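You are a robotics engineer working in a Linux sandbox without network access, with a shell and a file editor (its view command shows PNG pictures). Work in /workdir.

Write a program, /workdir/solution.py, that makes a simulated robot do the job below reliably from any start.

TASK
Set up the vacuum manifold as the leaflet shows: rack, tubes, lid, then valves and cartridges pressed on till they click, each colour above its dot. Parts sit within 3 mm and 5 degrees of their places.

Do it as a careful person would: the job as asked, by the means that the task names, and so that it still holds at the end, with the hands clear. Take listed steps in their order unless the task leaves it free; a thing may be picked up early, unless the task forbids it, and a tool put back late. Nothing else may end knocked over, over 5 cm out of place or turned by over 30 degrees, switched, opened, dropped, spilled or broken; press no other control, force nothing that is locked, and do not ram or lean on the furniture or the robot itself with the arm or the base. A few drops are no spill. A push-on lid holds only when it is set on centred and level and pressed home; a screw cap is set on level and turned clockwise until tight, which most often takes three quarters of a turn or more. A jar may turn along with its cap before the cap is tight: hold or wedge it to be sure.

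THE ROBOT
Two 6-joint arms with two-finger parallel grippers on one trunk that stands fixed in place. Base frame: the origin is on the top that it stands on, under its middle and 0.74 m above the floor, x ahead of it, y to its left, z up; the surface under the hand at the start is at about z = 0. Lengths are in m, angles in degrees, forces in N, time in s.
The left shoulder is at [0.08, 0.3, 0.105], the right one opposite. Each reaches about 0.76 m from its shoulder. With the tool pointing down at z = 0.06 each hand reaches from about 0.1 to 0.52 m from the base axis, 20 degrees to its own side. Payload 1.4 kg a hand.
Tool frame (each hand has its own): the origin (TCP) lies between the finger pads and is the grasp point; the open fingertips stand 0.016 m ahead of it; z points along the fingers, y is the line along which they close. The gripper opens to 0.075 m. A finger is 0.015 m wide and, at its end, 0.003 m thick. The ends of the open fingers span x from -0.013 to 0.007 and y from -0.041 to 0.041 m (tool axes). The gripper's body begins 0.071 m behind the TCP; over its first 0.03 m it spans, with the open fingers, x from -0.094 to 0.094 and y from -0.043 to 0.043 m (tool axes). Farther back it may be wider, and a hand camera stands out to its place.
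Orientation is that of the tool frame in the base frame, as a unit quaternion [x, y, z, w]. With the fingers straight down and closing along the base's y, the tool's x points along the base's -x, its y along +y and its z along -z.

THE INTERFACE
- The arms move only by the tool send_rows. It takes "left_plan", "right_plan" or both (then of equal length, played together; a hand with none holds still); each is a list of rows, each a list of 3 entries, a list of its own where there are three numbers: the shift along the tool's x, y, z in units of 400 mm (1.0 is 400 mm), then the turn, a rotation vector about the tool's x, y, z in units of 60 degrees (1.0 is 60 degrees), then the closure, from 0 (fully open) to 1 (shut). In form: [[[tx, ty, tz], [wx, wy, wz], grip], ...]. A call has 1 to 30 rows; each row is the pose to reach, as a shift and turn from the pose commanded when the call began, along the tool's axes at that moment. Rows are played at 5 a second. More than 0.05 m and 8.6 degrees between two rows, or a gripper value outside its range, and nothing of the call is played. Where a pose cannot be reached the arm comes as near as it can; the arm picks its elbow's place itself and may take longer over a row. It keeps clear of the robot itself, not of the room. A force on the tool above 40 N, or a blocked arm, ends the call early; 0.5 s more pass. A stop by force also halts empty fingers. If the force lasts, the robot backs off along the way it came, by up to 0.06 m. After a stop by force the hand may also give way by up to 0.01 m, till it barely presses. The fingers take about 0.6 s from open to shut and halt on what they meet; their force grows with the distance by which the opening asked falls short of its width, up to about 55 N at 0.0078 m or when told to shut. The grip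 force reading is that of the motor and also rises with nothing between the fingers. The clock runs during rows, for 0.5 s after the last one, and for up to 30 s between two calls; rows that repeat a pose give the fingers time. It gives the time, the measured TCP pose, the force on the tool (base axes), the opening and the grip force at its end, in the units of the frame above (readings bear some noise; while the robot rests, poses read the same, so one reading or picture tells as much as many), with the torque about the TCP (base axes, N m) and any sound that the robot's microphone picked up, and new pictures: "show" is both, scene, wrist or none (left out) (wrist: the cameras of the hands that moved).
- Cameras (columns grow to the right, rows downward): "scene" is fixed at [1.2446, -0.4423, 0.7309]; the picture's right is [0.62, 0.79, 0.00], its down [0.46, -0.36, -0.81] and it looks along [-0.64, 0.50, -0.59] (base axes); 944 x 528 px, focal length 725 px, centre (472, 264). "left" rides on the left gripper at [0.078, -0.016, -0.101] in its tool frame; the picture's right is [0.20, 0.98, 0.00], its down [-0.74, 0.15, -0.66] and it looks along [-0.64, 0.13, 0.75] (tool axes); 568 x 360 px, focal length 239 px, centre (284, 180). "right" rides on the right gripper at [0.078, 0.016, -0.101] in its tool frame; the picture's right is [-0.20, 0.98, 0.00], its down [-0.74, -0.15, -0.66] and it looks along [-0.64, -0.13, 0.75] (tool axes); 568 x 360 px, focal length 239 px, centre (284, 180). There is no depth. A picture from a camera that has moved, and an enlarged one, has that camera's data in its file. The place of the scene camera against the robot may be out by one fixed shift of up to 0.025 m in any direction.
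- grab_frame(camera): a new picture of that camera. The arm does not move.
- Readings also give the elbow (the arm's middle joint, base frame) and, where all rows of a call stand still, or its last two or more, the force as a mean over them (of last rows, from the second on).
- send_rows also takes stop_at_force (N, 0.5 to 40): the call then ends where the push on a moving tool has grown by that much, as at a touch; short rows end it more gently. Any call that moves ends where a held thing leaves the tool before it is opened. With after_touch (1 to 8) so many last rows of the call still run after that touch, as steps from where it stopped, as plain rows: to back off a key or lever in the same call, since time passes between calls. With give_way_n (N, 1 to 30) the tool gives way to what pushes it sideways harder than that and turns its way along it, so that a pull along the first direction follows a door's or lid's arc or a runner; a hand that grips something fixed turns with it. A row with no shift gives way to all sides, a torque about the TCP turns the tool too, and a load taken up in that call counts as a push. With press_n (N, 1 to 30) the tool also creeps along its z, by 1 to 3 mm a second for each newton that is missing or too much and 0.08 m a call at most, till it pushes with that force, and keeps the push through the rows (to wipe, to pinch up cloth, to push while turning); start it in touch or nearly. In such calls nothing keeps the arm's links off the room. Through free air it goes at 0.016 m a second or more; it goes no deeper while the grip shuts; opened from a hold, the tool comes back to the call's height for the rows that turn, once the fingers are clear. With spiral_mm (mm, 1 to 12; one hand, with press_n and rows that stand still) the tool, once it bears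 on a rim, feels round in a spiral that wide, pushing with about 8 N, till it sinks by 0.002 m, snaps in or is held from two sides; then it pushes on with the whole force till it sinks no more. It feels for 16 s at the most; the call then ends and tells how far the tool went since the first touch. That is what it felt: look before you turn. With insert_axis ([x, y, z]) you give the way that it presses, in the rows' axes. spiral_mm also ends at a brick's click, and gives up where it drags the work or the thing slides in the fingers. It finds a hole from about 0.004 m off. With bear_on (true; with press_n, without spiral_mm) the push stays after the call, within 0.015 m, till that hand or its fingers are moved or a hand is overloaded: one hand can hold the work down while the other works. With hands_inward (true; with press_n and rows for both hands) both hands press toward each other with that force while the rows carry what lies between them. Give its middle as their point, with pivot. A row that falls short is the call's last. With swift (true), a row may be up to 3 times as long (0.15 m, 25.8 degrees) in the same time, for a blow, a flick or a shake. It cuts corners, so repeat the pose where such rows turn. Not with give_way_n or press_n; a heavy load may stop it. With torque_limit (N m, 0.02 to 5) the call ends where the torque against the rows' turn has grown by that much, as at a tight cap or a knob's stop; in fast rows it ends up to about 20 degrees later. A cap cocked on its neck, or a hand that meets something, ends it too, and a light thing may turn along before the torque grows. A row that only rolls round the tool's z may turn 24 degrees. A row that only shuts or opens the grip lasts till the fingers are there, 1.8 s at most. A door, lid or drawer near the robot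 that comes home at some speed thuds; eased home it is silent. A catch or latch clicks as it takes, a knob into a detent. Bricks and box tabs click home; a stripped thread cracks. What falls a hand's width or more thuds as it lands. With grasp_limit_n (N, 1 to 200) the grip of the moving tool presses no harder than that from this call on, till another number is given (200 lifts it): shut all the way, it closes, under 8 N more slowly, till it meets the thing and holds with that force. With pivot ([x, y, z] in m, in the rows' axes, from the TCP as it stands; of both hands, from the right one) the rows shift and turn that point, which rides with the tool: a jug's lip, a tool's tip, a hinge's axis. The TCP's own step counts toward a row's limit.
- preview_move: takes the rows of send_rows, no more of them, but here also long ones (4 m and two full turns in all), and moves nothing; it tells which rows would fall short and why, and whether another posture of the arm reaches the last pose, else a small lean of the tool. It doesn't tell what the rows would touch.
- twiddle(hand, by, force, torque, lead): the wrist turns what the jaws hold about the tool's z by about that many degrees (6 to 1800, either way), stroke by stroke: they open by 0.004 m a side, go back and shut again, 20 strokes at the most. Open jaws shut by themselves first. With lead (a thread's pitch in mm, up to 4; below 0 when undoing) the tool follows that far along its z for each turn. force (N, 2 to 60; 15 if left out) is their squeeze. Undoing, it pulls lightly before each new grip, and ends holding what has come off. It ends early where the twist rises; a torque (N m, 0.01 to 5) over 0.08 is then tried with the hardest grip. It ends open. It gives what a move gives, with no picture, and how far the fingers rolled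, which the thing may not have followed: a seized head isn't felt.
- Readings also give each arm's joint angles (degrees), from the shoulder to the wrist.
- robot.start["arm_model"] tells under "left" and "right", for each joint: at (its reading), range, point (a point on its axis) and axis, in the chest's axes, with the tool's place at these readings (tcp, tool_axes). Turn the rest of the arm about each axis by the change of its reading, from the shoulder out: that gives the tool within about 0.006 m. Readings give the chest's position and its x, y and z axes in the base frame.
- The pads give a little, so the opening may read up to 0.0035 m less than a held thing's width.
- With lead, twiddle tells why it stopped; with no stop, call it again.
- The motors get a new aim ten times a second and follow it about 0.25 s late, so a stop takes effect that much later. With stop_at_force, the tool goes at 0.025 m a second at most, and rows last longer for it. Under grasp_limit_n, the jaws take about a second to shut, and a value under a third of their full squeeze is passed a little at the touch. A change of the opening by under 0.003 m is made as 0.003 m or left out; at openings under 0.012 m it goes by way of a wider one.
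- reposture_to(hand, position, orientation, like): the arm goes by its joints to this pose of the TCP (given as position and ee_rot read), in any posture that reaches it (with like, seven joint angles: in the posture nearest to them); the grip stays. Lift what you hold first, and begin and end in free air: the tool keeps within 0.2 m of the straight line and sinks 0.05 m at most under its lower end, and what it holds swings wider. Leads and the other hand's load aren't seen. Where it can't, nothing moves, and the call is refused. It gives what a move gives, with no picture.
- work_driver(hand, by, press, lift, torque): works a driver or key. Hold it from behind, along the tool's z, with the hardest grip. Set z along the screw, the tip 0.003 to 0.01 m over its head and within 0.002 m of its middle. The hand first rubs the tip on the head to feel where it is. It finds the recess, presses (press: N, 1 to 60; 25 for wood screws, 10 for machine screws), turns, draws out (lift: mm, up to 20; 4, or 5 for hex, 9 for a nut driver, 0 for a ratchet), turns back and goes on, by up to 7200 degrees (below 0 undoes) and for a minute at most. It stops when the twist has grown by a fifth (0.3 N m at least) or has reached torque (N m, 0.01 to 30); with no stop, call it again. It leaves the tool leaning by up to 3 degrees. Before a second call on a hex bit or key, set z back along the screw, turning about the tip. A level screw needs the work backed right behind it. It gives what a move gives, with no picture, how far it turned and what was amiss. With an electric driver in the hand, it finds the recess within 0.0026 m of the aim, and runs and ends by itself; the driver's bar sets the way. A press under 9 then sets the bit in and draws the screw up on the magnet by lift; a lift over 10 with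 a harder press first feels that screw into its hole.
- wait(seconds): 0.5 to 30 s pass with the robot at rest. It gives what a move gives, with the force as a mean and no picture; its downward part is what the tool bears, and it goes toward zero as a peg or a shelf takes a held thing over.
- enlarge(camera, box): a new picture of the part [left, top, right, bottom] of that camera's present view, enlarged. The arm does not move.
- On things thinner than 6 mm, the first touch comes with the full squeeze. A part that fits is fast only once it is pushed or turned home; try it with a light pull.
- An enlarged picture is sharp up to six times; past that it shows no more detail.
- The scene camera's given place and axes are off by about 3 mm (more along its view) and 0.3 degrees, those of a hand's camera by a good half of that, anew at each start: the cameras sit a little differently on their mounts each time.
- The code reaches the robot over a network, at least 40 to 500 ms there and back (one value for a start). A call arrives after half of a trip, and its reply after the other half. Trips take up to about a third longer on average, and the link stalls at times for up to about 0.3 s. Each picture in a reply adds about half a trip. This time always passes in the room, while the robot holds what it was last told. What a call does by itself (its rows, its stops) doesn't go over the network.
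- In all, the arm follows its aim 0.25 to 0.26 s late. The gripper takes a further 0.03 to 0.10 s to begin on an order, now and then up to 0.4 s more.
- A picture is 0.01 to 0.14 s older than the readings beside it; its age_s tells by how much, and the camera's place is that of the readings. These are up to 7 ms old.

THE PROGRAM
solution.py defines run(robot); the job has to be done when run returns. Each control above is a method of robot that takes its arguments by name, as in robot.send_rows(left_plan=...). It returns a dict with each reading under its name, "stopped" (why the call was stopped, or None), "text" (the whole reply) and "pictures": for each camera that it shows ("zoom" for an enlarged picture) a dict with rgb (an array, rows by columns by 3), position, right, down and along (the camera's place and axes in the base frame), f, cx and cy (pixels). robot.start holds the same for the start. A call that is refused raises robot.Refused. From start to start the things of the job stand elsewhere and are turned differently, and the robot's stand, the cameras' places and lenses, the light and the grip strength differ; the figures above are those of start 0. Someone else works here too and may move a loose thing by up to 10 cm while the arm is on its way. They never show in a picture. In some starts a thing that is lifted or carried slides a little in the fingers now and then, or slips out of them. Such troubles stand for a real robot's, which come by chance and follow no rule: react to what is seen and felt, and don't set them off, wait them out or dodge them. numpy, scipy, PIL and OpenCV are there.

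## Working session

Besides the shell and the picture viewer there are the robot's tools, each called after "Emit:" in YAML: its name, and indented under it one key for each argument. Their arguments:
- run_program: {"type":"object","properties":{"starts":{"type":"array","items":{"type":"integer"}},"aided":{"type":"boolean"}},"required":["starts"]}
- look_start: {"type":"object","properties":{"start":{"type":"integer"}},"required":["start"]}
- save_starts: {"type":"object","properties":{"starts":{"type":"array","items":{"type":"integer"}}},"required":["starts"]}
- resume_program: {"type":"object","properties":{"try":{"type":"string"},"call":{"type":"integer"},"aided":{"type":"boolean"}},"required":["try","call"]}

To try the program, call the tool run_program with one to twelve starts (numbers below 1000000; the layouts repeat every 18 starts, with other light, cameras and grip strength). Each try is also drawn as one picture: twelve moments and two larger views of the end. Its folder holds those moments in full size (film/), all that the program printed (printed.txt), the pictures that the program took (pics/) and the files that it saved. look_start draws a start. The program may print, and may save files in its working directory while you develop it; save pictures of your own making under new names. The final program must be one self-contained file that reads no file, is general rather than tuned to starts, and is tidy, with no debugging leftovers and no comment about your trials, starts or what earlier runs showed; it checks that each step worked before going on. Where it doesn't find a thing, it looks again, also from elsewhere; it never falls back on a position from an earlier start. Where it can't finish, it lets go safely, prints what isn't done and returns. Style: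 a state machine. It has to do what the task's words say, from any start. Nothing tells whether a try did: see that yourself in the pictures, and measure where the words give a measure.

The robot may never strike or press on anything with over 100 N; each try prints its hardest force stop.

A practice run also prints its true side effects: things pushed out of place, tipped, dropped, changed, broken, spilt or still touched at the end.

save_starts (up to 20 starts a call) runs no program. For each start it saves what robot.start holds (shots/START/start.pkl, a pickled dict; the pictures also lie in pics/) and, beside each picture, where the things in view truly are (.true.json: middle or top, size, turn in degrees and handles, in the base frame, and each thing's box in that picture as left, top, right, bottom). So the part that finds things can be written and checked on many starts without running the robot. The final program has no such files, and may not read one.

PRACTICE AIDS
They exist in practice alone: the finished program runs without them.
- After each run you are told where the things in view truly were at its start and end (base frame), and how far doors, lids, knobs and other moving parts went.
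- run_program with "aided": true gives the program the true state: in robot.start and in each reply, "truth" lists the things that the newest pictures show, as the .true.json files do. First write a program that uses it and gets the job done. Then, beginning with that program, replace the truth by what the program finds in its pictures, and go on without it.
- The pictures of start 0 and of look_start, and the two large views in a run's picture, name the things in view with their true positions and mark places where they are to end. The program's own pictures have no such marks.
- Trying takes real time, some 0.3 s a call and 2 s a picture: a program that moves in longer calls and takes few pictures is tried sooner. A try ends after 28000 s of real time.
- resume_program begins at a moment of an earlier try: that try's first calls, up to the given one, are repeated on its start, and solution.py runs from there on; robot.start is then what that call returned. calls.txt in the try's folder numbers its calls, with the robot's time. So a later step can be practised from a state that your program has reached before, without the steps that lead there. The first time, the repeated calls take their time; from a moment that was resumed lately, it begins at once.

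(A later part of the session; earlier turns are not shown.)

View /workdir/tmp/m.png

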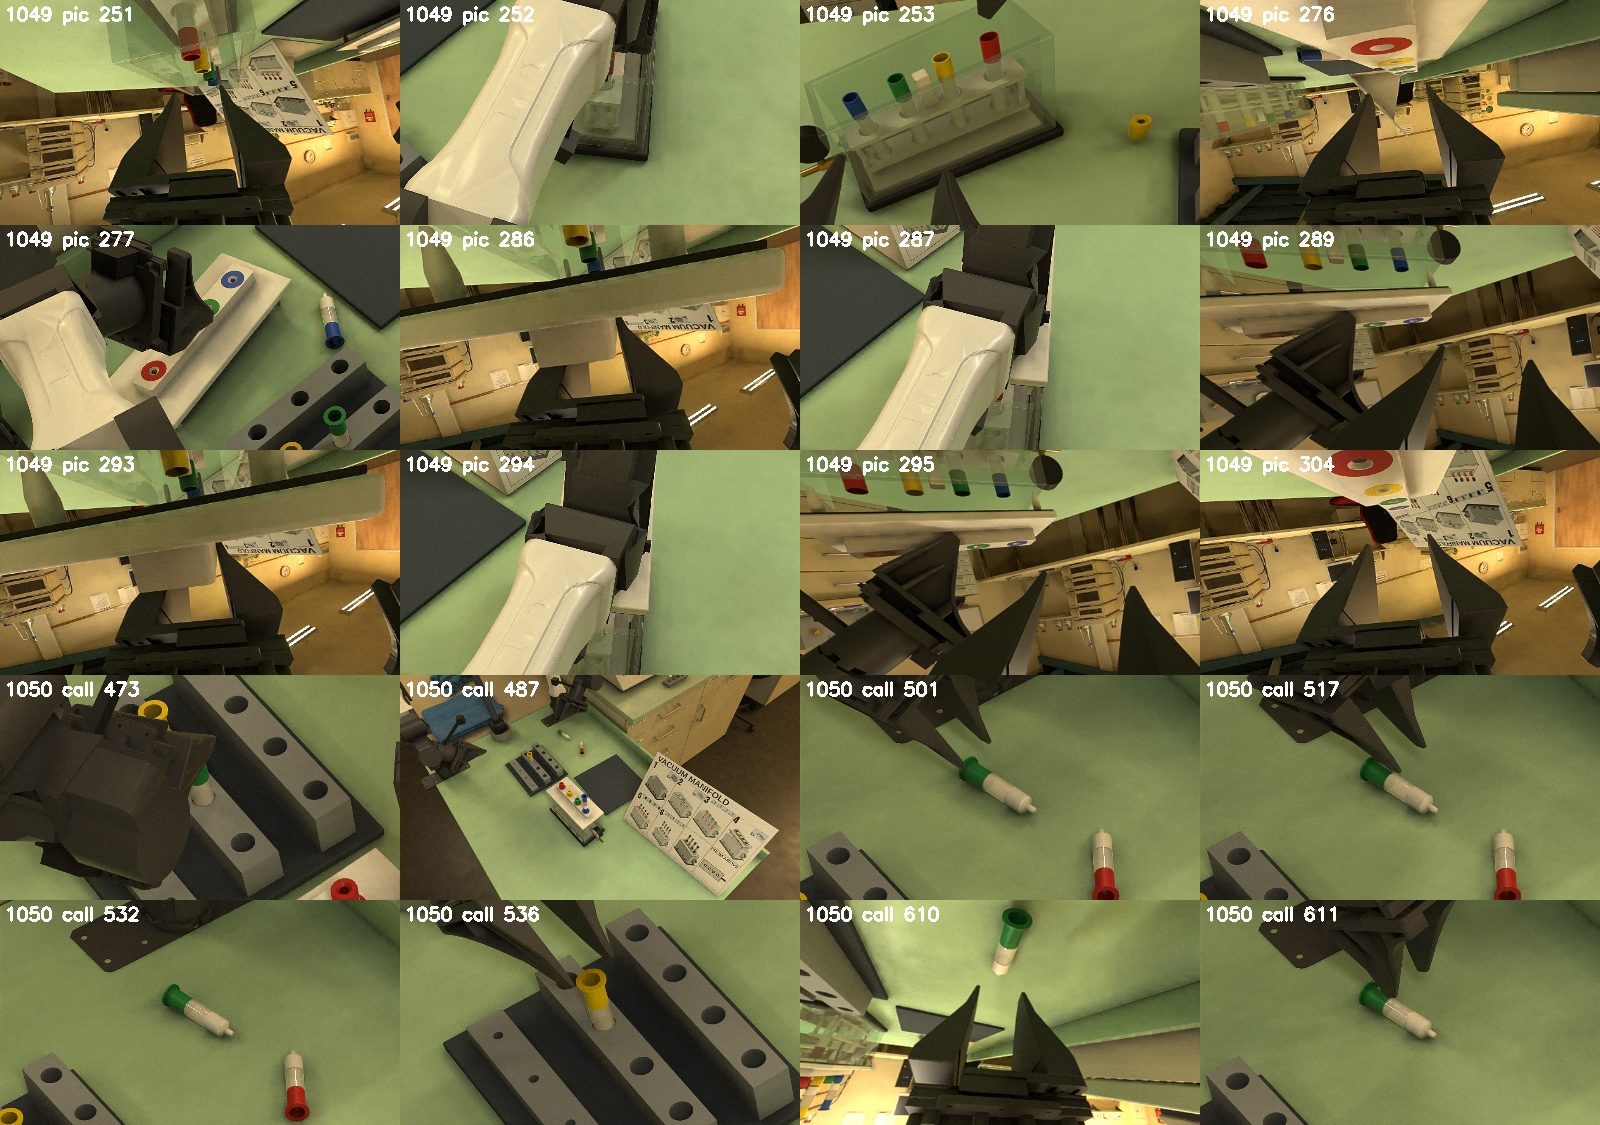

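Emit:
run_program:
  starts: [1039,1051,1052,1053,1054,1055,1056,1064,1066,1067,1075]

```text
start 1039: the program ran to its end; ended at 1241 s after 585 calls; force stops 0; side effects: none; picture: runs/030_start1039/film.png
truly, at the start (base frame, m): manifold tank middle [0.584, 0.002, 0.062], turned 2.0 degrees; collection rack middle [0.543, 0.153, 0.057], turned -162.0 degrees; manifold lid middle [0.385, 0.338, 0.031], turned 175.0 degrees; red collection tube middle [0.316, 0.082, 0.058], turned 0.0 degrees; yellow collection tube middle [0.212, 0.082, 0.058], turned 0.0 degrees; green collection tube middle [0.368, 0.082, 0.058], turned 0.0 degrees; blue collection tube middle [0.264, 0.082, 0.058], turned 0.0 degrees; red flow valve middle [0.261, -0.073, 0.023], turned -3.0 degrees; red extraction cartridge middle [0.116, 0.055, 0.009], turned 166.0 degrees; yellow flow valve middle [0.433, -0.029, 0.008], turned 106.0 degrees; yellow extraction cartridge middle [0.264, 0.02, 0.045], turned 0.0 degrees; green flow valve middle [0.219, -0.013, 0.023], turned 43.0 degrees; green extraction cartridge middle [0.316, 0.02, 0.045], turned 0.0 degrees; blue flow valve middle [0.359, 0.224, 0.015], turned -48.0 degrees; blue extraction cartridge middle [0.158, -0.122, 0.009], turned 151.0 degrees; lid board middle [0.536, 0.259, 0.004], turned 3.0 degrees
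truly, at the end (base frame, m): manifold tank middle [0.584, 0.002, 0.062], turned 2.0 degrees; collection rack middle [0.56, 0.001, 0.061], turned -179.0 degrees; manifold lid middle [0.562, 0.001, 0.125], turned 2.0 degrees; red collection tube middle [0.494, -0.001, 0.067], turned -51.0 degrees; yellow collection tube middle [0.539, 0.001, 0.067], turned -69.0 degrees; green collection tube middle [0.583, 0.001, 0.067], turned -50.0 degrees; blue collection tube middle [0.626, 0.003, 0.067], turned -20.0 degrees; red flow valve middle [0.496, -0.001, 0.158], turned 6.0 degrees; red extraction cartridge middle [0.496, -0.001, 0.201], turned 117.0 degrees; yellow flow valve middle [0.54, 0.001, 0.157], turned -150.0 degrees; yellow extraction cartridge middle [0.54, 0.001, 0.201], turned 78.0 degrees; green flow valve middle [0.584, 0.002, 0.158], turned -17.0 degrees; green extraction cartridge middle [0.584, 0.002, 0.201], turned -87.0 degrees; blue flow valve middle [0.628, 0.003, 0.158], turned -58.0 degrees; blue extraction cartridge middle [0.628, 0.003, 0.201], turned 141.0 degrees; spectrophotometer wavelength dial middle [0.226, 0.745, 0.215], turned to -0.0 degrees (shut 0.0, open 150.0)
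truly, parts that move: spectrophotometer wavelength dial turns from 0 (shut) to 150 (open) degrees: -0 at the start, -0 to -0 on the way, -0 at the end
The manifold is set up.

start 1051: the program ran to its end; ended at 1208 s after 525 calls; force stops 0; side effects: none; picture: runs/030_start1051/film.png
truly, at the start (base frame, m): manifold tank middle [0.47, 0.0, 0.062], turned 0.0 degrees; collection rack middle [0.459, 0.147, 0.057], turned 29.0 degrees; manifold lid middle [0.47, 0.322, 0.035], turned 164.0 degrees; red collection tube middle [0.216, 0.082, 0.058], turned 0.0 degrees; yellow collection tube middle [0.112, 0.082, 0.058], turned 0.0 degrees; green collection tube middle [0.268, 0.082, 0.058], turned 0.0 degrees; blue collection tube middle [0.164, 0.082, 0.058], turned 0.0 degrees; red flow valve middle [0.19, -0.096, 0.015], turned 67.0 degrees; red extraction cartridge middle [0.285, 0.173, 0.009], turned -101.0 degrees; yellow flow valve middle [0.261, -0.105, 0.015], turned 137.0 degrees; yellow extraction cartridge middle [0.126, 0.044, 0.017], turned -91.0 degrees; green flow valve middle [0.167, -0.008, 0.023], turned -168.0 degrees; green extraction cartridge middle [0.216, 0.02, 0.045], turned 0.0 degrees; blue flow valve middle [0.32, 0.106, 0.015], turned -96.0 degrees; blue extraction cartridge middle [0.021, 0.115, 0.009], turned 65.0 degrees; lid board middle [0.45, 0.24, 0.004], turned 0.0 degrees
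truly, at the end (base frame, m): manifold tank middle [0.47, 0.0, 0.062], turned 0.0 degrees; collection rack middle [0.447, -0.001, 0.061], turned 0.0 degrees; manifold lid middle [0.448, 0.001, 0.125], turned 0.0 degrees; red collection tube middle [0.382, 0.0, 0.067], turned -61.0 degrees; yellow collection tube middle [0.426, 0.0, 0.067], turned -66.0 degrees; green collection tube middle [0.47, -0.001, 0.067], turned -52.0 degrees; blue collection tube middle [0.514, -0.001, 0.067], turned 19.0 degrees; red flow valve middle [0.382, 0.001, 0.157], turned 57.0 degrees; red extraction cartridge middle [0.382, 0.001, 0.201], turned 113.0 degrees; yellow flow valve middle [0.426, 0.001, 0.158], turned 106.0 degrees; yellow extraction cartridge middle [0.426, 0.001, 0.201], turned 83.0 degrees; green flow valve middle [0.47, 0.001, 0.158], turned 131.0 degrees; green extraction cartridge middle [0.47, 0.001, 0.201], turned -89.0 degrees; blue flow valve middle [0.514, 0.001, 0.158], turned -56.0 degrees; blue extraction cartridge middle [0.514, 0.001, 0.201], turned 40.0 degrees; cuvette drawer middle [0.111, 0.73, 0.013], slid to 0.0 (shut 0.0, open 0.368)
truly, parts that move: spectrophotometer wavelength dial turns from 0 (shut) to 150 (open) degrees: -0 at the start, -0 to -0 on the way, -0 at the end; cuvette drawer slides from 0 (shut) to 368 (open) mm: 0 at the start, 0 to 0 on the way, 0 at the end
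Setback: the left arm stopped in row 13 (left hand): the held thing left the tool; the commanded pose is now the measured one
The manifold is set up.

start 1052: the program ran to its end; ended at 1421 s after 603 calls; force stops 0; side effects: none; picture: runs/030_start1052/film.png
truly, at the start (base frame, m): manifold tank middle [0.613, -0.028, 0.062], turned 110.0 degrees; collection rack middle [0.55, 0.172, 0.057], turned 0.0 degrees; manifold lid middle [0.531, 0.315, 0.035], turned 167.0 degrees; red collection tube middle [0.316, 0.082, 0.058], turned 0.0 degrees; yellow collection tube middle [0.212, 0.082, 0.058], turned 0.0 degrees; green collection tube middle [0.368, 0.082, 0.058], turned 0.0 degrees; blue collection tube middle [0.264, 0.082, 0.058], turned 0.0 degrees; red flow valve middle [0.264, -0.042, 0.027], turned 0.0 degrees; red extraction cartridge middle [0.197, 0.154, 0.009], turned -154.0 degrees; yellow flow valve middle [0.385, -0.097, 0.015], turned 118.0 degrees; yellow extraction cartridge middle [0.264, 0.02, 0.045], turned 0.0 degrees; green flow valve middle [0.308, -0.066, 0.023], turned 43.0 degrees; green extraction cartridge middle [0.316, 0.02, 0.045], turned 0.0 degrees; blue flow valve middle [0.395, 0.226, 0.015], turned 25.0 degrees; blue extraction cartridge middle [0.346, 0.271, 0.009], turned -139.0 degrees; lid board middle [0.55, 0.24, 0.004], turned 0.0 degrees
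truly, at the end (base frame, m): manifold tank middle [0.613, -0.028, 0.062], turned 110.0 degrees; collection rack middle [0.621, -0.05, 0.061], turned -69.0 degrees; manifold lid middle [0.621, -0.051, 0.125], turned 111.0 degrees; red collection tube middle [0.644, -0.112, 0.067], turned -51.0 degrees; yellow collection tube middle [0.628, -0.07, 0.067], turned -51.0 degrees; green collection tube middle [0.614, -0.029, 0.067], turned -30.0 degrees; blue collection tube middle [0.597, 0.011, 0.067], turned -32.0 degrees; red flow valve middle [0.644, -0.113, 0.158], turned -10.0 degrees; red extraction cartridge middle [0.644, -0.113, 0.201], turned 119.0 degrees; yellow flow valve middle [0.628, -0.072, 0.158], turned 117.0 degrees; yellow extraction cartridge middle [0.628, -0.072, 0.201], turned -19.0 degrees; green flow valve middle [0.613, -0.031, 0.158], turned -5.0 degrees; green extraction cartridge middle [0.613, -0.031, 0.201], turned -153.0 degrees; blue flow valve middle [0.597, 0.011, 0.157], turned 16.0 degrees; blue extraction cartridge middle [0.598, 0.011, 0.201], turned 91.0 degrees; spectrophotometer wavelength dial middle [0.226, 0.745, 0.215], turned to -0.0 degrees (shut 0.0, open 150.0)
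truly, parts that move: spectrophotometer wavelength dial turns from 0 (shut) to 150 (open) degrees: -0 at the start, -0 to -0 on the way, -0 at the end
The manifold is set up.

start 1053: the program ran to its end; ended at 1604 s after 614 calls; force stops 0; side effects: none; picture: runs/030_start1053/film.png
truly, at the start (base frame, m): manifold tank middle [0.628, 0.017, 0.062], turned 2.0 degrees; collection rack middle [0.55, 0.172, 0.057], turned 0.0 degrees; manifold lid middle [0.427, 0.331, 0.031], turned 159.0 degrees; red collection tube middle [0.316, 0.082, 0.058], turned 0.0 degrees; yellow collection tube middle [0.212, 0.082, 0.058], turned 0.0 degrees; green collection tube middle [0.368, 0.082, 0.058], turned 0.0 degrees; blue collection tube middle [0.264, 0.082, 0.058], turned 0.0 degrees; red flow valve middle [0.272, -0.1, 0.008], turned 89.0 degrees; red extraction cartridge middle [0.291, 0.205, 0.009], turned 178.0 degrees; yellow flow valve middle [0.41, -0.066, 0.015], turned 137.0 degrees; yellow extraction cartridge middle [0.264, 0.02, 0.045], turned 0.0 degrees; green flow valve middle [0.291, -0.085, 0.009], turned 41.0 degrees; green extraction cartridge middle [0.298, -0.012, 0.022], turned -63.0 degrees; blue flow valve middle [0.412, 0.149, 0.015], turned 90.0 degrees; blue extraction cartridge middle [0.213, 0.201, 0.009], turned -132.0 degrees; lid board middle [0.55, 0.24, 0.004], turned 0.0 degrees
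truly, at the end (base frame, m): manifold tank middle [0.628, 0.017, 0.062], turned 2.0 degrees; collection rack middle [0.606, 0.017, 0.061], turned 1.0 degrees; manifold lid middle [0.482, -0.196, 0.027], turned 124.0 degrees; red collection tube middle [0.54, 0.015, 0.067], turned 33.0 degrees; yellow collection tube middle [0.584, 0.017, 0.067], turned 51.0 degrees; green collection tube middle [0.627, 0.018, 0.067], turned 20.0 degrees; blue collection tube middle [0.672, 0.018, 0.067], turned 39.0 degrees; red flow valve middle [0.272, -0.1, 0.008], turned 89.0 degrees; red extraction cartridge middle [0.291, 0.205, 0.009], turned 178.0 degrees; yellow flow valve middle [0.41, -0.066, 0.015], turned 137.0 degrees; yellow extraction cartridge middle [0.264, 0.02, 0.045], turned 0.0 degrees; green flow valve middle [0.291, -0.085, 0.009], turned 46.0 degrees; green extraction cartridge middle [0.298, -0.012, 0.022], turned -63.0 degrees; blue flow valve middle [0.412, 0.149, 0.015], turned 90.0 degrees; blue extraction cartridge middle [0.213, 0.201, 0.009], turned -132.0 degrees; spectrophotometer wavelength dial middle [0.226, 0.745, 0.215], turned to -0.0 degrees (shut 0.0, open 150.0)
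truly, parts that move: spectrophotometer wavelength dial turns from 0 (shut) to 150 (open) degrees: -0 at the start, -0 to -0 on the way, -0 at the end
The lid can't be put in place.
Not in place: lid, blue valve, green valve, yellow valve, red valve, blue cartridge, green cartridge, yellow cartridge, red cartridge

start 1054: the program ran to its end; ended at 1325 s after 596 calls; force stops 0; side effects: none; picture: runs/030_start1054/film.png
truly, at the start (base frame, m): manifold tank middle [0.57, 0.0, 0.062], turned 0.0 degrees; collection rack middle [0.579, 0.174, 0.057], turned 124.0 degrees; manifold lid middle [0.209, 0.289, 0.027], turned 74.0 degrees; red collection tube middle [0.316, 0.082, 0.058], turned 0.0 degrees; yellow collection tube middle [0.212, 0.082, 0.058], turned 0.0 degrees; green collection tube middle [0.368, 0.082, 0.058], turned 0.0 degrees; blue collection tube middle [0.264, 0.082, 0.058], turned 0.0 degrees; red flow valve middle [0.244, -0.068, 0.023], turned 68.0 degrees; red extraction cartridge middle [0.173, -0.13, 0.009], turned -45.0 degrees; yellow flow valve middle [0.408, -0.045, 0.009], turned 99.0 degrees; yellow extraction cartridge middle [0.264, 0.02, 0.045], turned 0.0 degrees; green flow valve middle [0.22, -0.1, 0.015], turned -169.0 degrees; green extraction cartridge middle [0.316, 0.02, 0.045], turned 0.0 degrees; blue flow valve middle [0.469, -0.099, 0.015], turned 45.0 degrees; blue extraction cartridge middle [0.431, 0.071, 0.009], turned 177.0 degrees; lid board middle [0.54, 0.243, 0.004], turned -1.0 degrees
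truly, at the end (base frame, m): manifold tank middle [0.57, 0.0, 0.062], turned 0.0 degrees; collection rack middle [0.546, 0.0, 0.061], turned 180.0 degrees; manifold lid middle [0.547, 0.0, 0.125], turned 0.0 degrees; red collection tube middle [0.48, 0.0, 0.067], turned 30.0 degrees; yellow collection tube middle [0.525, 0.001, 0.067], turned -68.0 degrees; green collection tube middle [0.569, 0.001, 0.067], turned 29.0 degrees; blue collection tube middle [0.613, 0.0, 0.067], turned -20.0 degrees; red flow valve middle [0.481, 0.001, 0.157], turned 79.0 degrees; red extraction cartridge middle [0.481, 0.001, 0.201], turned 52.0 degrees; yellow flow valve middle [0.525, 0.0, 0.157], turned 33.0 degrees; yellow extraction cartridge middle [0.525, 0.0, 0.201], turned -19.0 degrees; green flow valve middle [0.569, 0.0, 0.158], turned -160.0 degrees; green extraction cartridge middle [0.569, 0.0, 0.201], turned -126.0 degrees; blue flow valve middle [0.613, 0.0, 0.158], turned 46.0 degrees; blue extraction cartridge middle [0.613, 0.0, 0.201], turned -27.0 degrees; spectrophotometer wavelength dial middle [0.226, 0.745, 0.215], turned to -0.0 degrees (shut 0.0, open 150.0)
truly, parts that move: spectrophotometer wavelength dial turns from 0 (shut) to 150 (open) degrees: -0 at the start, -0 to -0 on the way, -0 at the end
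Setback: the left arm fell short of a pose
The manifold is set up.

start 1055: the program ran to its end; ended at 1285 s after 599 calls; force stops 0; side effects: none; picture: runs/030_start1055/film.png
truly, at the start (base frame, m): manifold tank middle [0.605, -0.032, 0.062], turned -100.0 degrees; collection rack middle [0.55, 0.172, 0.057], turned 0.0 degrees; manifold lid middle [0.474, 0.358, 0.031], turned 175.0 degrees; red collection tube middle [0.316, 0.082, 0.058], turned 0.0 degrees; yellow collection tube middle [0.212, 0.082, 0.058], turned 0.0 degrees; green collection tube middle [0.368, 0.082, 0.058], turned 0.0 degrees; blue collection tube middle [0.264, 0.082, 0.058], turned 0.0 degrees; red flow valve middle [0.243, -0.01, 0.016], turned 180.0 degrees; red extraction cartridge middle [0.47, 0.07, 0.009], turned -168.0 degrees; yellow flow valve middle [0.435, -0.092, 0.015], turned 172.0 degrees; yellow extraction cartridge middle [0.264, 0.02, 0.045], turned 0.0 degrees; green extraction cartridge middle [0.316, 0.02, 0.045], turned 0.0 degrees; blue flow valve middle [0.483, -0.119, 0.015], turned -35.0 degrees; blue extraction cartridge middle [0.203, 0.184, 0.009], turned 35.0 degrees; lid board middle [0.55, 0.24, 0.004], turned 0.0 degrees; cartridge board middle [0.29, 0.02, 0.023], turned 0.0 degrees
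truly, at the end (base frame, m): manifold tank middle [0.605, -0.032, 0.062], turned -100.0 degrees; collection rack middle [0.61, -0.009, 0.061], turned -99.0 degrees; manifold lid middle [0.61, -0.011, 0.125], turned -100.0 degrees; red collection tube middle [0.62, 0.056, 0.067], turned 60.0 degrees; yellow collection tube middle [0.613, 0.013, 0.067], turned -60.0 degrees; green collection tube middle [0.606, -0.031, 0.067], turned -61.0 degrees; blue collection tube middle [0.598, -0.074, 0.067], turned -68.0 degrees; red flow valve middle [0.621, 0.054, 0.158], turned 59.0 degrees; red extraction cartridge middle [0.621, 0.054, 0.201], turned 150.0 degrees; yellow flow valve middle [0.614, 0.011, 0.158], turned 174.0 degrees; yellow extraction cartridge middle [0.614, 0.011, 0.201], turned -8.0 degrees; green flow valve middle [0.606, -0.032, 0.157], turned -64.0 degrees; green extraction cartridge middle [0.606, -0.032, 0.201], turned -143.0 degrees; blue flow valve middle [0.599, -0.076, 0.157], turned -36.0 degrees; blue extraction cartridge middle [0.599, -0.076, 0.201], turned 62.0 degrees; spectrophotometer wavelength dial middle [0.226, 0.745, 0.215], turned to -0.0 degrees (shut 0.0, open 150.0)
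truly, parts that move: spectrophotometer wavelength dial turns from 0 (shut) to 150 (open) degrees: -0 at the start, -0 to -0 on the way, -0 at the end
The manifold is set up.

start 1056: the program ran to its end; ended at 1435 s after 640 calls; force stops 0; side effects: none; picture: runs/030_start1056/film.png
truly, at the start (base frame, m): manifold tank middle [0.59, -0.049, 0.062], turned 175.0 degrees; collection rack middle [0.55, 0.172, 0.057], turned 0.0 degrees; manifold lid middle [0.55, 0.295, 0.035], turned 0.0 degrees; red collection tube middle [0.316, 0.082, 0.058], turned 0.0 degrees; yellow collection tube middle [0.212, 0.082, 0.058], turned 0.0 degrees; green collection tube middle [0.368, 0.082, 0.058], turned 0.0 degrees; blue collection tube middle [0.264, 0.082, 0.058], turned 0.0 degrees; red flow valve middle [0.216, -0.105, 0.015], turned -24.0 degrees; red extraction cartridge middle [0.609, 0.074, 0.009], turned 20.0 degrees; yellow flow valve middle [0.369, -0.007, 0.023], turned -45.0 degrees; yellow extraction cartridge middle [0.264, 0.02, 0.045], turned 0.0 degrees; green flow valve middle [0.265, -0.116, 0.008], turned 1.0 degrees; green extraction cartridge middle [0.28, 0.044, 0.017], turned 91.0 degrees; blue flow valve middle [0.168, 0.076, 0.015], turned -131.0 degrees; blue extraction cartridge middle [0.389, 0.152, 0.009], turned -111.0 degrees; lid board middle [0.55, 0.24, 0.004], turned 0.0 degrees
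truly, at the end (base frame, m): manifold tank middle [0.59, -0.049, 0.062], turned 175.0 degrees; collection rack middle [0.612, -0.051, 0.061], turned -5.0 degrees; manifold lid middle [0.613, -0.052, 0.125], turned 175.0 degrees; red collection tube middle [0.678, -0.056, 0.067], turned -18.0 degrees; yellow collection tube middle [0.633, -0.053, 0.067], turned -29.0 degrees; green collection tube middle [0.591, -0.049, 0.067], turned -50.0 degrees; blue collection tube middle [0.545, -0.044, 0.067], turned -51.0 degrees; red flow valve middle [0.679, -0.058, 0.158], turned 5.0 degrees; red extraction cartridge middle [0.679, -0.058, 0.201], turned 67.0 degrees; yellow flow valve middle [0.635, -0.054, 0.158], turned -113.0 degrees; yellow extraction cartridge middle [0.635, -0.054, 0.201], turned -19.0 degrees; green flow valve middle [0.591, -0.05, 0.157], turned 152.0 degrees; green extraction cartridge middle [0.592, -0.05, 0.201], turned 27.0 degrees; blue flow valve middle [0.548, -0.046, 0.158], turned -141.0 degrees; blue extraction cartridge middle [0.548, -0.046, 0.201], turned 131.0 degrees; cuvette drawer middle [0.211, 0.73, 0.013], slid to 0.0 (shut 0.0, open 0.368)
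truly, parts that move: spectrophotometer wavelength dial turns from 0 (shut) to 150 (open) degrees: -0 at the start, -0 to -0 on the way, -0 at the end; cuvette drawer slides from 0 (shut) to 368 (open) mm: 0 at the start, 0 to 0 on the way, 0 at the end
The manifold is set up.

start 1064: the program ran to its end; ended at 1247 s after 500 calls; force stops 0; side effects: none; picture: runs/030_start1064/film.png
truly, at the start (base frame, m): manifold tank middle [0.662, -0.051, 0.062], turned 3.0 degrees; collection rack middle [0.6, 0.143, 0.057], turned 109.0 degrees; manifold lid middle [0.525, 0.338, 0.031], turned 172.0 degrees; red collection tube middle [0.316, 0.082, 0.058], turned 0.0 degrees; yellow collection tube middle [0.212, 0.082, 0.058], turned 0.0 degrees; green collection tube middle [0.368, 0.082, 0.058], turned 0.0 degrees; blue collection tube middle [0.264, 0.082, 0.058], turned 0.0 degrees; red flow valve middle [0.28, -0.01, 0.016], turned 4.0 degrees; red extraction cartridge middle [0.123, 0.056, 0.009], turned 36.0 degrees; yellow flow valve middle [0.346, -0.101, 0.008], turned 4.0 degrees; yellow extraction cartridge middle [0.264, 0.02, 0.045], turned 0.0 degrees; green flow valve middle [0.237, -0.089, 0.015], turned 2.0 degrees; green extraction cartridge middle [0.316, 0.02, 0.045], turned 0.0 degrees; blue flow valve middle [0.334, 0.262, 0.015], turned 144.0 degrees; blue extraction cartridge middle [0.152, 0.102, 0.009], turned 6.0 degrees; lid board middle [0.554, 0.222, 0.004], turned -3.0 degrees
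truly, at the end (base frame, m): manifold tank middle [0.662, -0.051, 0.062], turned 3.0 degrees; collection rack middle [0.64, -0.052, 0.061], turned -176.0 degrees; manifold lid middle [0.638, -0.052, 0.125], turned 3.0 degrees; green collection tube middle [0.663, -0.05, 0.067], turned -12.0 degrees; blue collection tube middle [0.707, -0.048, 0.067], turned -1.0 degrees; red flow valve middle [0.572, -0.056, 0.158], turned -42.0 degrees; red extraction cartridge middle [0.123, 0.056, 0.009], turned 36.0 degrees; yellow flow valve middle [0.616, -0.053, 0.158], turned 75.0 degrees; yellow extraction cartridge middle [0.264, 0.019, 0.045], turned 0.0 degrees; green flow valve middle [0.66, -0.05, 0.158], turned -22.0 degrees; green extraction cartridge middle [0.316, 0.019, 0.045], turned 0.0 degrees; blue flow valve middle [0.704, -0.048, 0.157], turned 155.0 degrees; blue extraction cartridge middle [0.705, -0.048, 0.201], turned 38.0 degrees; manifold leaflet middle [0.917, 0.214, 0.133], turned -1.0 degrees; lid board middle [0.554, 0.222, 0.004], turned -3.0 degrees; cartridge board middle [0.29, 0.019, 0.023], turned 0.0 degrees
truly, parts that move: spectrophotometer wavelength dial turns from 0 (shut) to 150 (open) degrees: -0 at the start, -0 to -0 on the way, -0 at the end
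Setback: the left arm stopped in row 8 (left hand): the arm was blocked; the commanded pose is now the measured one
Setback: the left arm stopped in row 8 (left hand): the arm was blocked; the commanded pose is now the measured one
Setback: a pose is out of the left arm's reach
Setback: the left arm has no free path
Setback: the left arm has no free path
Setback: the left arm has no free path
Setback: the left arm has no free path
Setback: the left arm has no free path
Setback: the left arm has no free path
Setback: the left arm has no free path
Setback: the left arm has no free path
Setback: the left arm has no free path
Setback: the left arm has no free path
Setback: the left arm has no free path
Setback: the left arm has no free path
Setback: the left arm has no free path
Setback: the left arm has no free path
Setback: the left arm has no free path
Setback: the left arm has no free path
Setback: the left arm has no free path
Setback: the left arm has no free path
Setback: the left arm has no free path
Setback: the left arm has no free path
Setback: the left arm has no free path
Setback: the left arm has no free path
Setback: the left arm has no free path
Setback: the left arm has no free path
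Setback: the left arm has no free path
Setback: the left arm has no free path
Setback: the left arm has no free path
Setback: the left arm has no free path
Setback: the left arm has no free path
Setback: the left arm has no free path
Setback: the left arm has no free path
Setback: the left arm has no free path
Setback: the left arm has no free path
Setback: the left arm has no free path
Setback: the left arm has no free path
Setback: the left arm has no free path
Setback: the left arm has no free path
Setback: the left arm has no free path
Setback: the left arm has no free path
Setback: the left arm has no free path
Setback: the left arm has no free path
Setback: the left arm has no free path
Setback: the left arm has no free path
Setback: the left arm has no free path
Setback: the left arm has no free path
Not in place: green cartridge, yellow cartridge, red cartridge

start 1066: the program ran to its end; ended at 1400 s after 625 calls; force stops 0; side effects: none; picture: runs/030_start1066/film.png
truly, at the start (base frame, m): manifold tank middle [0.605, 0.026, 0.062], turned 11.0 degrees; collection rack middle [0.55, 0.172, 0.057], turned 0.0 degrees; manifold lid middle [0.22, 0.289, 0.027], turned -67.0 degrees; red collection tube middle [0.316, 0.082, 0.058], turned 0.0 degrees; yellow collection tube middle [0.212, 0.082, 0.058], turned 0.0 degrees; green collection tube middle [0.368, 0.082, 0.058], turned 0.0 degrees; blue collection tube middle [0.264, 0.082, 0.058], turned 0.0 degrees; red flow valve middle [0.27, -0.067, 0.023], turned 104.0 degrees; red extraction cartridge middle [0.455, 0.085, 0.009], turned -13.0 degrees; yellow flow valve middle [0.351, -0.009, 0.023], turned -126.0 degrees; yellow extraction cartridge middle [0.235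, -0.011, 0.021], turned 91.0 degrees; green flow valve middle [0.306, -0.085, 0.015], turned -51.0 degrees; green extraction cartridge middle [0.249, 0.051, 0.017], turned 86.0 degrees; blue flow valve middle [0.159, 0.043, 0.015], turned 37.0 degrees; blue extraction cartridge middle [0.375, -0.128, 0.009], turned -33.0 degrees; lid board middle [0.55, 0.24, 0.004], turned 0.0 degrees
truly, at the end (base frame, m): manifold tank middle [0.605, 0.026, 0.062], turned 11.0 degrees; collection rack middle [0.582, 0.021, 0.061], turned 12.0 degrees; manifold lid middle [0.584, 0.021, 0.125], turned 11.0 degrees; red collection tube middle [0.518, 0.007, 0.067], turned -40.0 degrees; yellow collection tube middle [0.561, 0.017, 0.067], turned -60.0 degrees; green collection tube middle [0.604, 0.026, 0.067], turned 0.0 degrees; blue collection tube middle [0.646, 0.034, 0.067], turned -21.0 degrees; red flow valve middle [0.519, 0.009, 0.157], turned 124.0 degrees; red extraction cartridge middle [0.519, 0.009, 0.201], turned 45.0 degrees; yellow flow valve middle [0.562, 0.017, 0.158], turned 174.0 degrees; yellow extraction cartridge middle [0.562, 0.017, 0.201], turned -18.0 degrees; green flow valve middle [0.605, 0.026, 0.157], turned -51.0 degrees; green extraction cartridge middle [0.605, 0.025, 0.201], turned -110.0 degrees; blue flow valve middle [0.648, 0.034, 0.158], turned 29.0 degrees; blue extraction cartridge middle [0.648, 0.034, 0.201], turned 34.0 degrees; spectrophotometer wavelength dial middle [0.226, 0.745, 0.215], turned to -0.0 degrees (shut 0.0, open 150.0)
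truly, parts that move: spectrophotometer wavelength dial turns from 0 (shut) to 150 (open) degrees: -0 at the start, -0 to -0 on the way, -0 at the end
Setback: the left arm stopped in row 19 (left hand): the held thing left the tool; the commanded pose is now the measured one
The manifold is set up.

start 1067: the program ran to its end; ended at 1346 s after 591 calls; force stops 0; side effects: none; picture: runs/030_start1067/film.png
truly, at the start (base frame, m): manifold tank middle [0.62, -0.028, 0.062], turned 35.0 degrees; collection rack middle [0.55, 0.172, 0.057], turned 0.0 degrees; manifold lid middle [0.535, 0.338, 0.035], turned 16.0 degrees; red collection tube middle [0.305, 0.093, 0.058], turned 0.0 degrees; yellow collection tube middle [0.201, 0.093, 0.058], turned 0.0 degrees; green collection tube middle [0.357, 0.093, 0.058], turned 0.0 degrees; blue collection tube middle [0.253, 0.093, 0.058], turned 0.0 degrees; red flow valve middle [0.264, -0.111, 0.008], turned -21.0 degrees; red extraction cartridge middle [0.141, -0.037, 0.009], turned -140.0 degrees; yellow flow valve middle [0.421, -0.054, 0.015], turned 67.0 degrees; yellow extraction cartridge middle [0.253, 0.031, 0.045], turned 0.0 degrees; green flow valve middle [0.207, -0.113, 0.015], turned 161.0 degrees; green extraction cartridge middle [0.305, 0.031, 0.045], turned 0.0 degrees; blue flow valve middle [0.163, 0.121, 0.015], turned 25.0 degrees; blue extraction cartridge middle [0.405, 0.176, 0.009], turned 150.0 degrees; lid board middle [0.55, 0.24, 0.004], turned 0.0 degrees
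truly, at the end (base frame, m): manifold tank middle [0.621, -0.028, 0.062], turned 35.0 degrees; collection rack middle [0.602, -0.041, 0.061], turned 35.0 degrees; manifold lid middle [0.602, -0.041, 0.125], turned 35.0 degrees; red collection tube middle [0.549, -0.077, 0.067], turned -30.0 degrees; red flow valve middle [0.548, -0.078, 0.157], turned -81.0 degrees; red extraction cartridge middle [0.548, -0.079, 0.201], turned 107.0 degrees; yellow flow valve middle [0.584, -0.053, 0.157], turned 47.0 degrees; yellow extraction cartridge middle [0.584, -0.053, 0.201], turned -19.0 degrees; green flow valve middle [0.62, -0.028, 0.158], turned -170.0 degrees; green extraction cartridge middle [0.62, -0.028, 0.201], turned -153.0 degrees; blue flow valve middle [0.656, -0.003, 0.158], turned 4.0 degrees; blue extraction cartridge middle [0.656, -0.003, 0.201], turned -108.0 degrees; spectrophotometer wavelength dial middle [0.226, 0.745, 0.215], turned to -0.0 degrees (shut 0.0, open 150.0)
truly, parts that move: spectrophotometer wavelength dial turns from 0 (shut) to 150 (open) degrees: -0 at the start, -0 to -0 on the way, -0 at the end
The manifold is set up.

start 1075: the program ran to its end; ended at 1455 s after 615 calls; force stops 0; side effects: none; picture: runs/030_start1075/film.png
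truly, at the start (base frame, m): manifold tank middle [0.584, 0.002, 0.062], turned 2.0 degrees; collection rack middle [0.543, 0.153, 0.057], turned -162.0 degrees; manifold lid middle [0.385, 0.338, 0.031], turned 175.0 degrees; red collection tube middle [0.316, 0.082, 0.058], turned 0.0 degrees; yellow collection tube middle [0.212, 0.082, 0.058], turned 0.0 degrees; green collection tube middle [0.368, 0.082, 0.058], turned 0.0 degrees; blue collection tube middle [0.264, 0.082, 0.058], turned 0.0 degrees; red flow valve middle [0.261, -0.073, 0.023], turned -3.0 degrees; red extraction cartridge middle [0.116, 0.055, 0.009], turned 166.0 degrees; yellow flow valve middle [0.433, -0.029, 0.008], turned 106.0 degrees; yellow extraction cartridge middle [0.264, 0.02, 0.045], turned 0.0 degrees; green flow valve middle [0.219, -0.013, 0.023], turned 43.0 degrees; green extraction cartridge middle [0.316, 0.02, 0.045], turned 0.0 degrees; blue flow valve middle [0.359, 0.224, 0.015], turned -48.0 degrees; blue extraction cartridge middle [0.158, -0.122, 0.009], turned 151.0 degrees; lid board middle [0.536, 0.259, 0.004], turned 3.0 degrees
truly, at the end (base frame, m): manifold tank middle [0.584, 0.002, 0.062], turned 2.0 degrees; collection rack middle [0.56, 0.002, 0.061], turned -178.0 degrees; manifold lid middle [0.562, 0.001, 0.125], turned 1.0 degrees; red collection tube middle [0.495, -0.001, 0.067], turned -60.0 degrees; yellow collection tube middle [0.539, 0.0, 0.067], turned -57.0 degrees; green collection tube middle [0.583, 0.003, 0.067], turned -49.0 degrees; blue collection tube middle [0.626, 0.004, 0.067], turned -20.0 degrees; red flow valve middle [0.496, -0.001, 0.157], turned 3.0 degrees; red extraction cartridge middle [0.496, -0.001,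 0.201], turned 121.0 degrees; yellow flow valve middle [0.54, 0.0, 0.158], turned 162.0 degrees; yellow extraction cartridge middle [0.54, 0.0, 0.201], turned -18.0 degrees; green flow valve middle [0.584, 0.001, 0.158], turned -17.0 degrees; green extraction cartridge middle [0.584, 0.001, 0.201], turned -85.0 degrees; blue flow valve middle [0.628, 0.002, 0.158], turned -58.0 degrees; blue extraction cartridge middle [0.628, 0.002, 0.201], turned 141.0 degrees; spectrophotometer wavelength dial middle [0.226, 0.745, 0.215], turned to -0.0 degrees (shut 0.0, open 150.0)
truly, parts that move: spectrophotometer wavelength dial turns from 0 (shut) to 150 (open) degrees: -0 at the start, -0 to -0 on the way, -0 at the end; cuvette drawer slides from 0 (shut) to 368 (open) mm: 0 at the start, 0 to 0 on the way, 0 at the end
Setback: the rack doesn't sit in its place
The manifold is set up.
```

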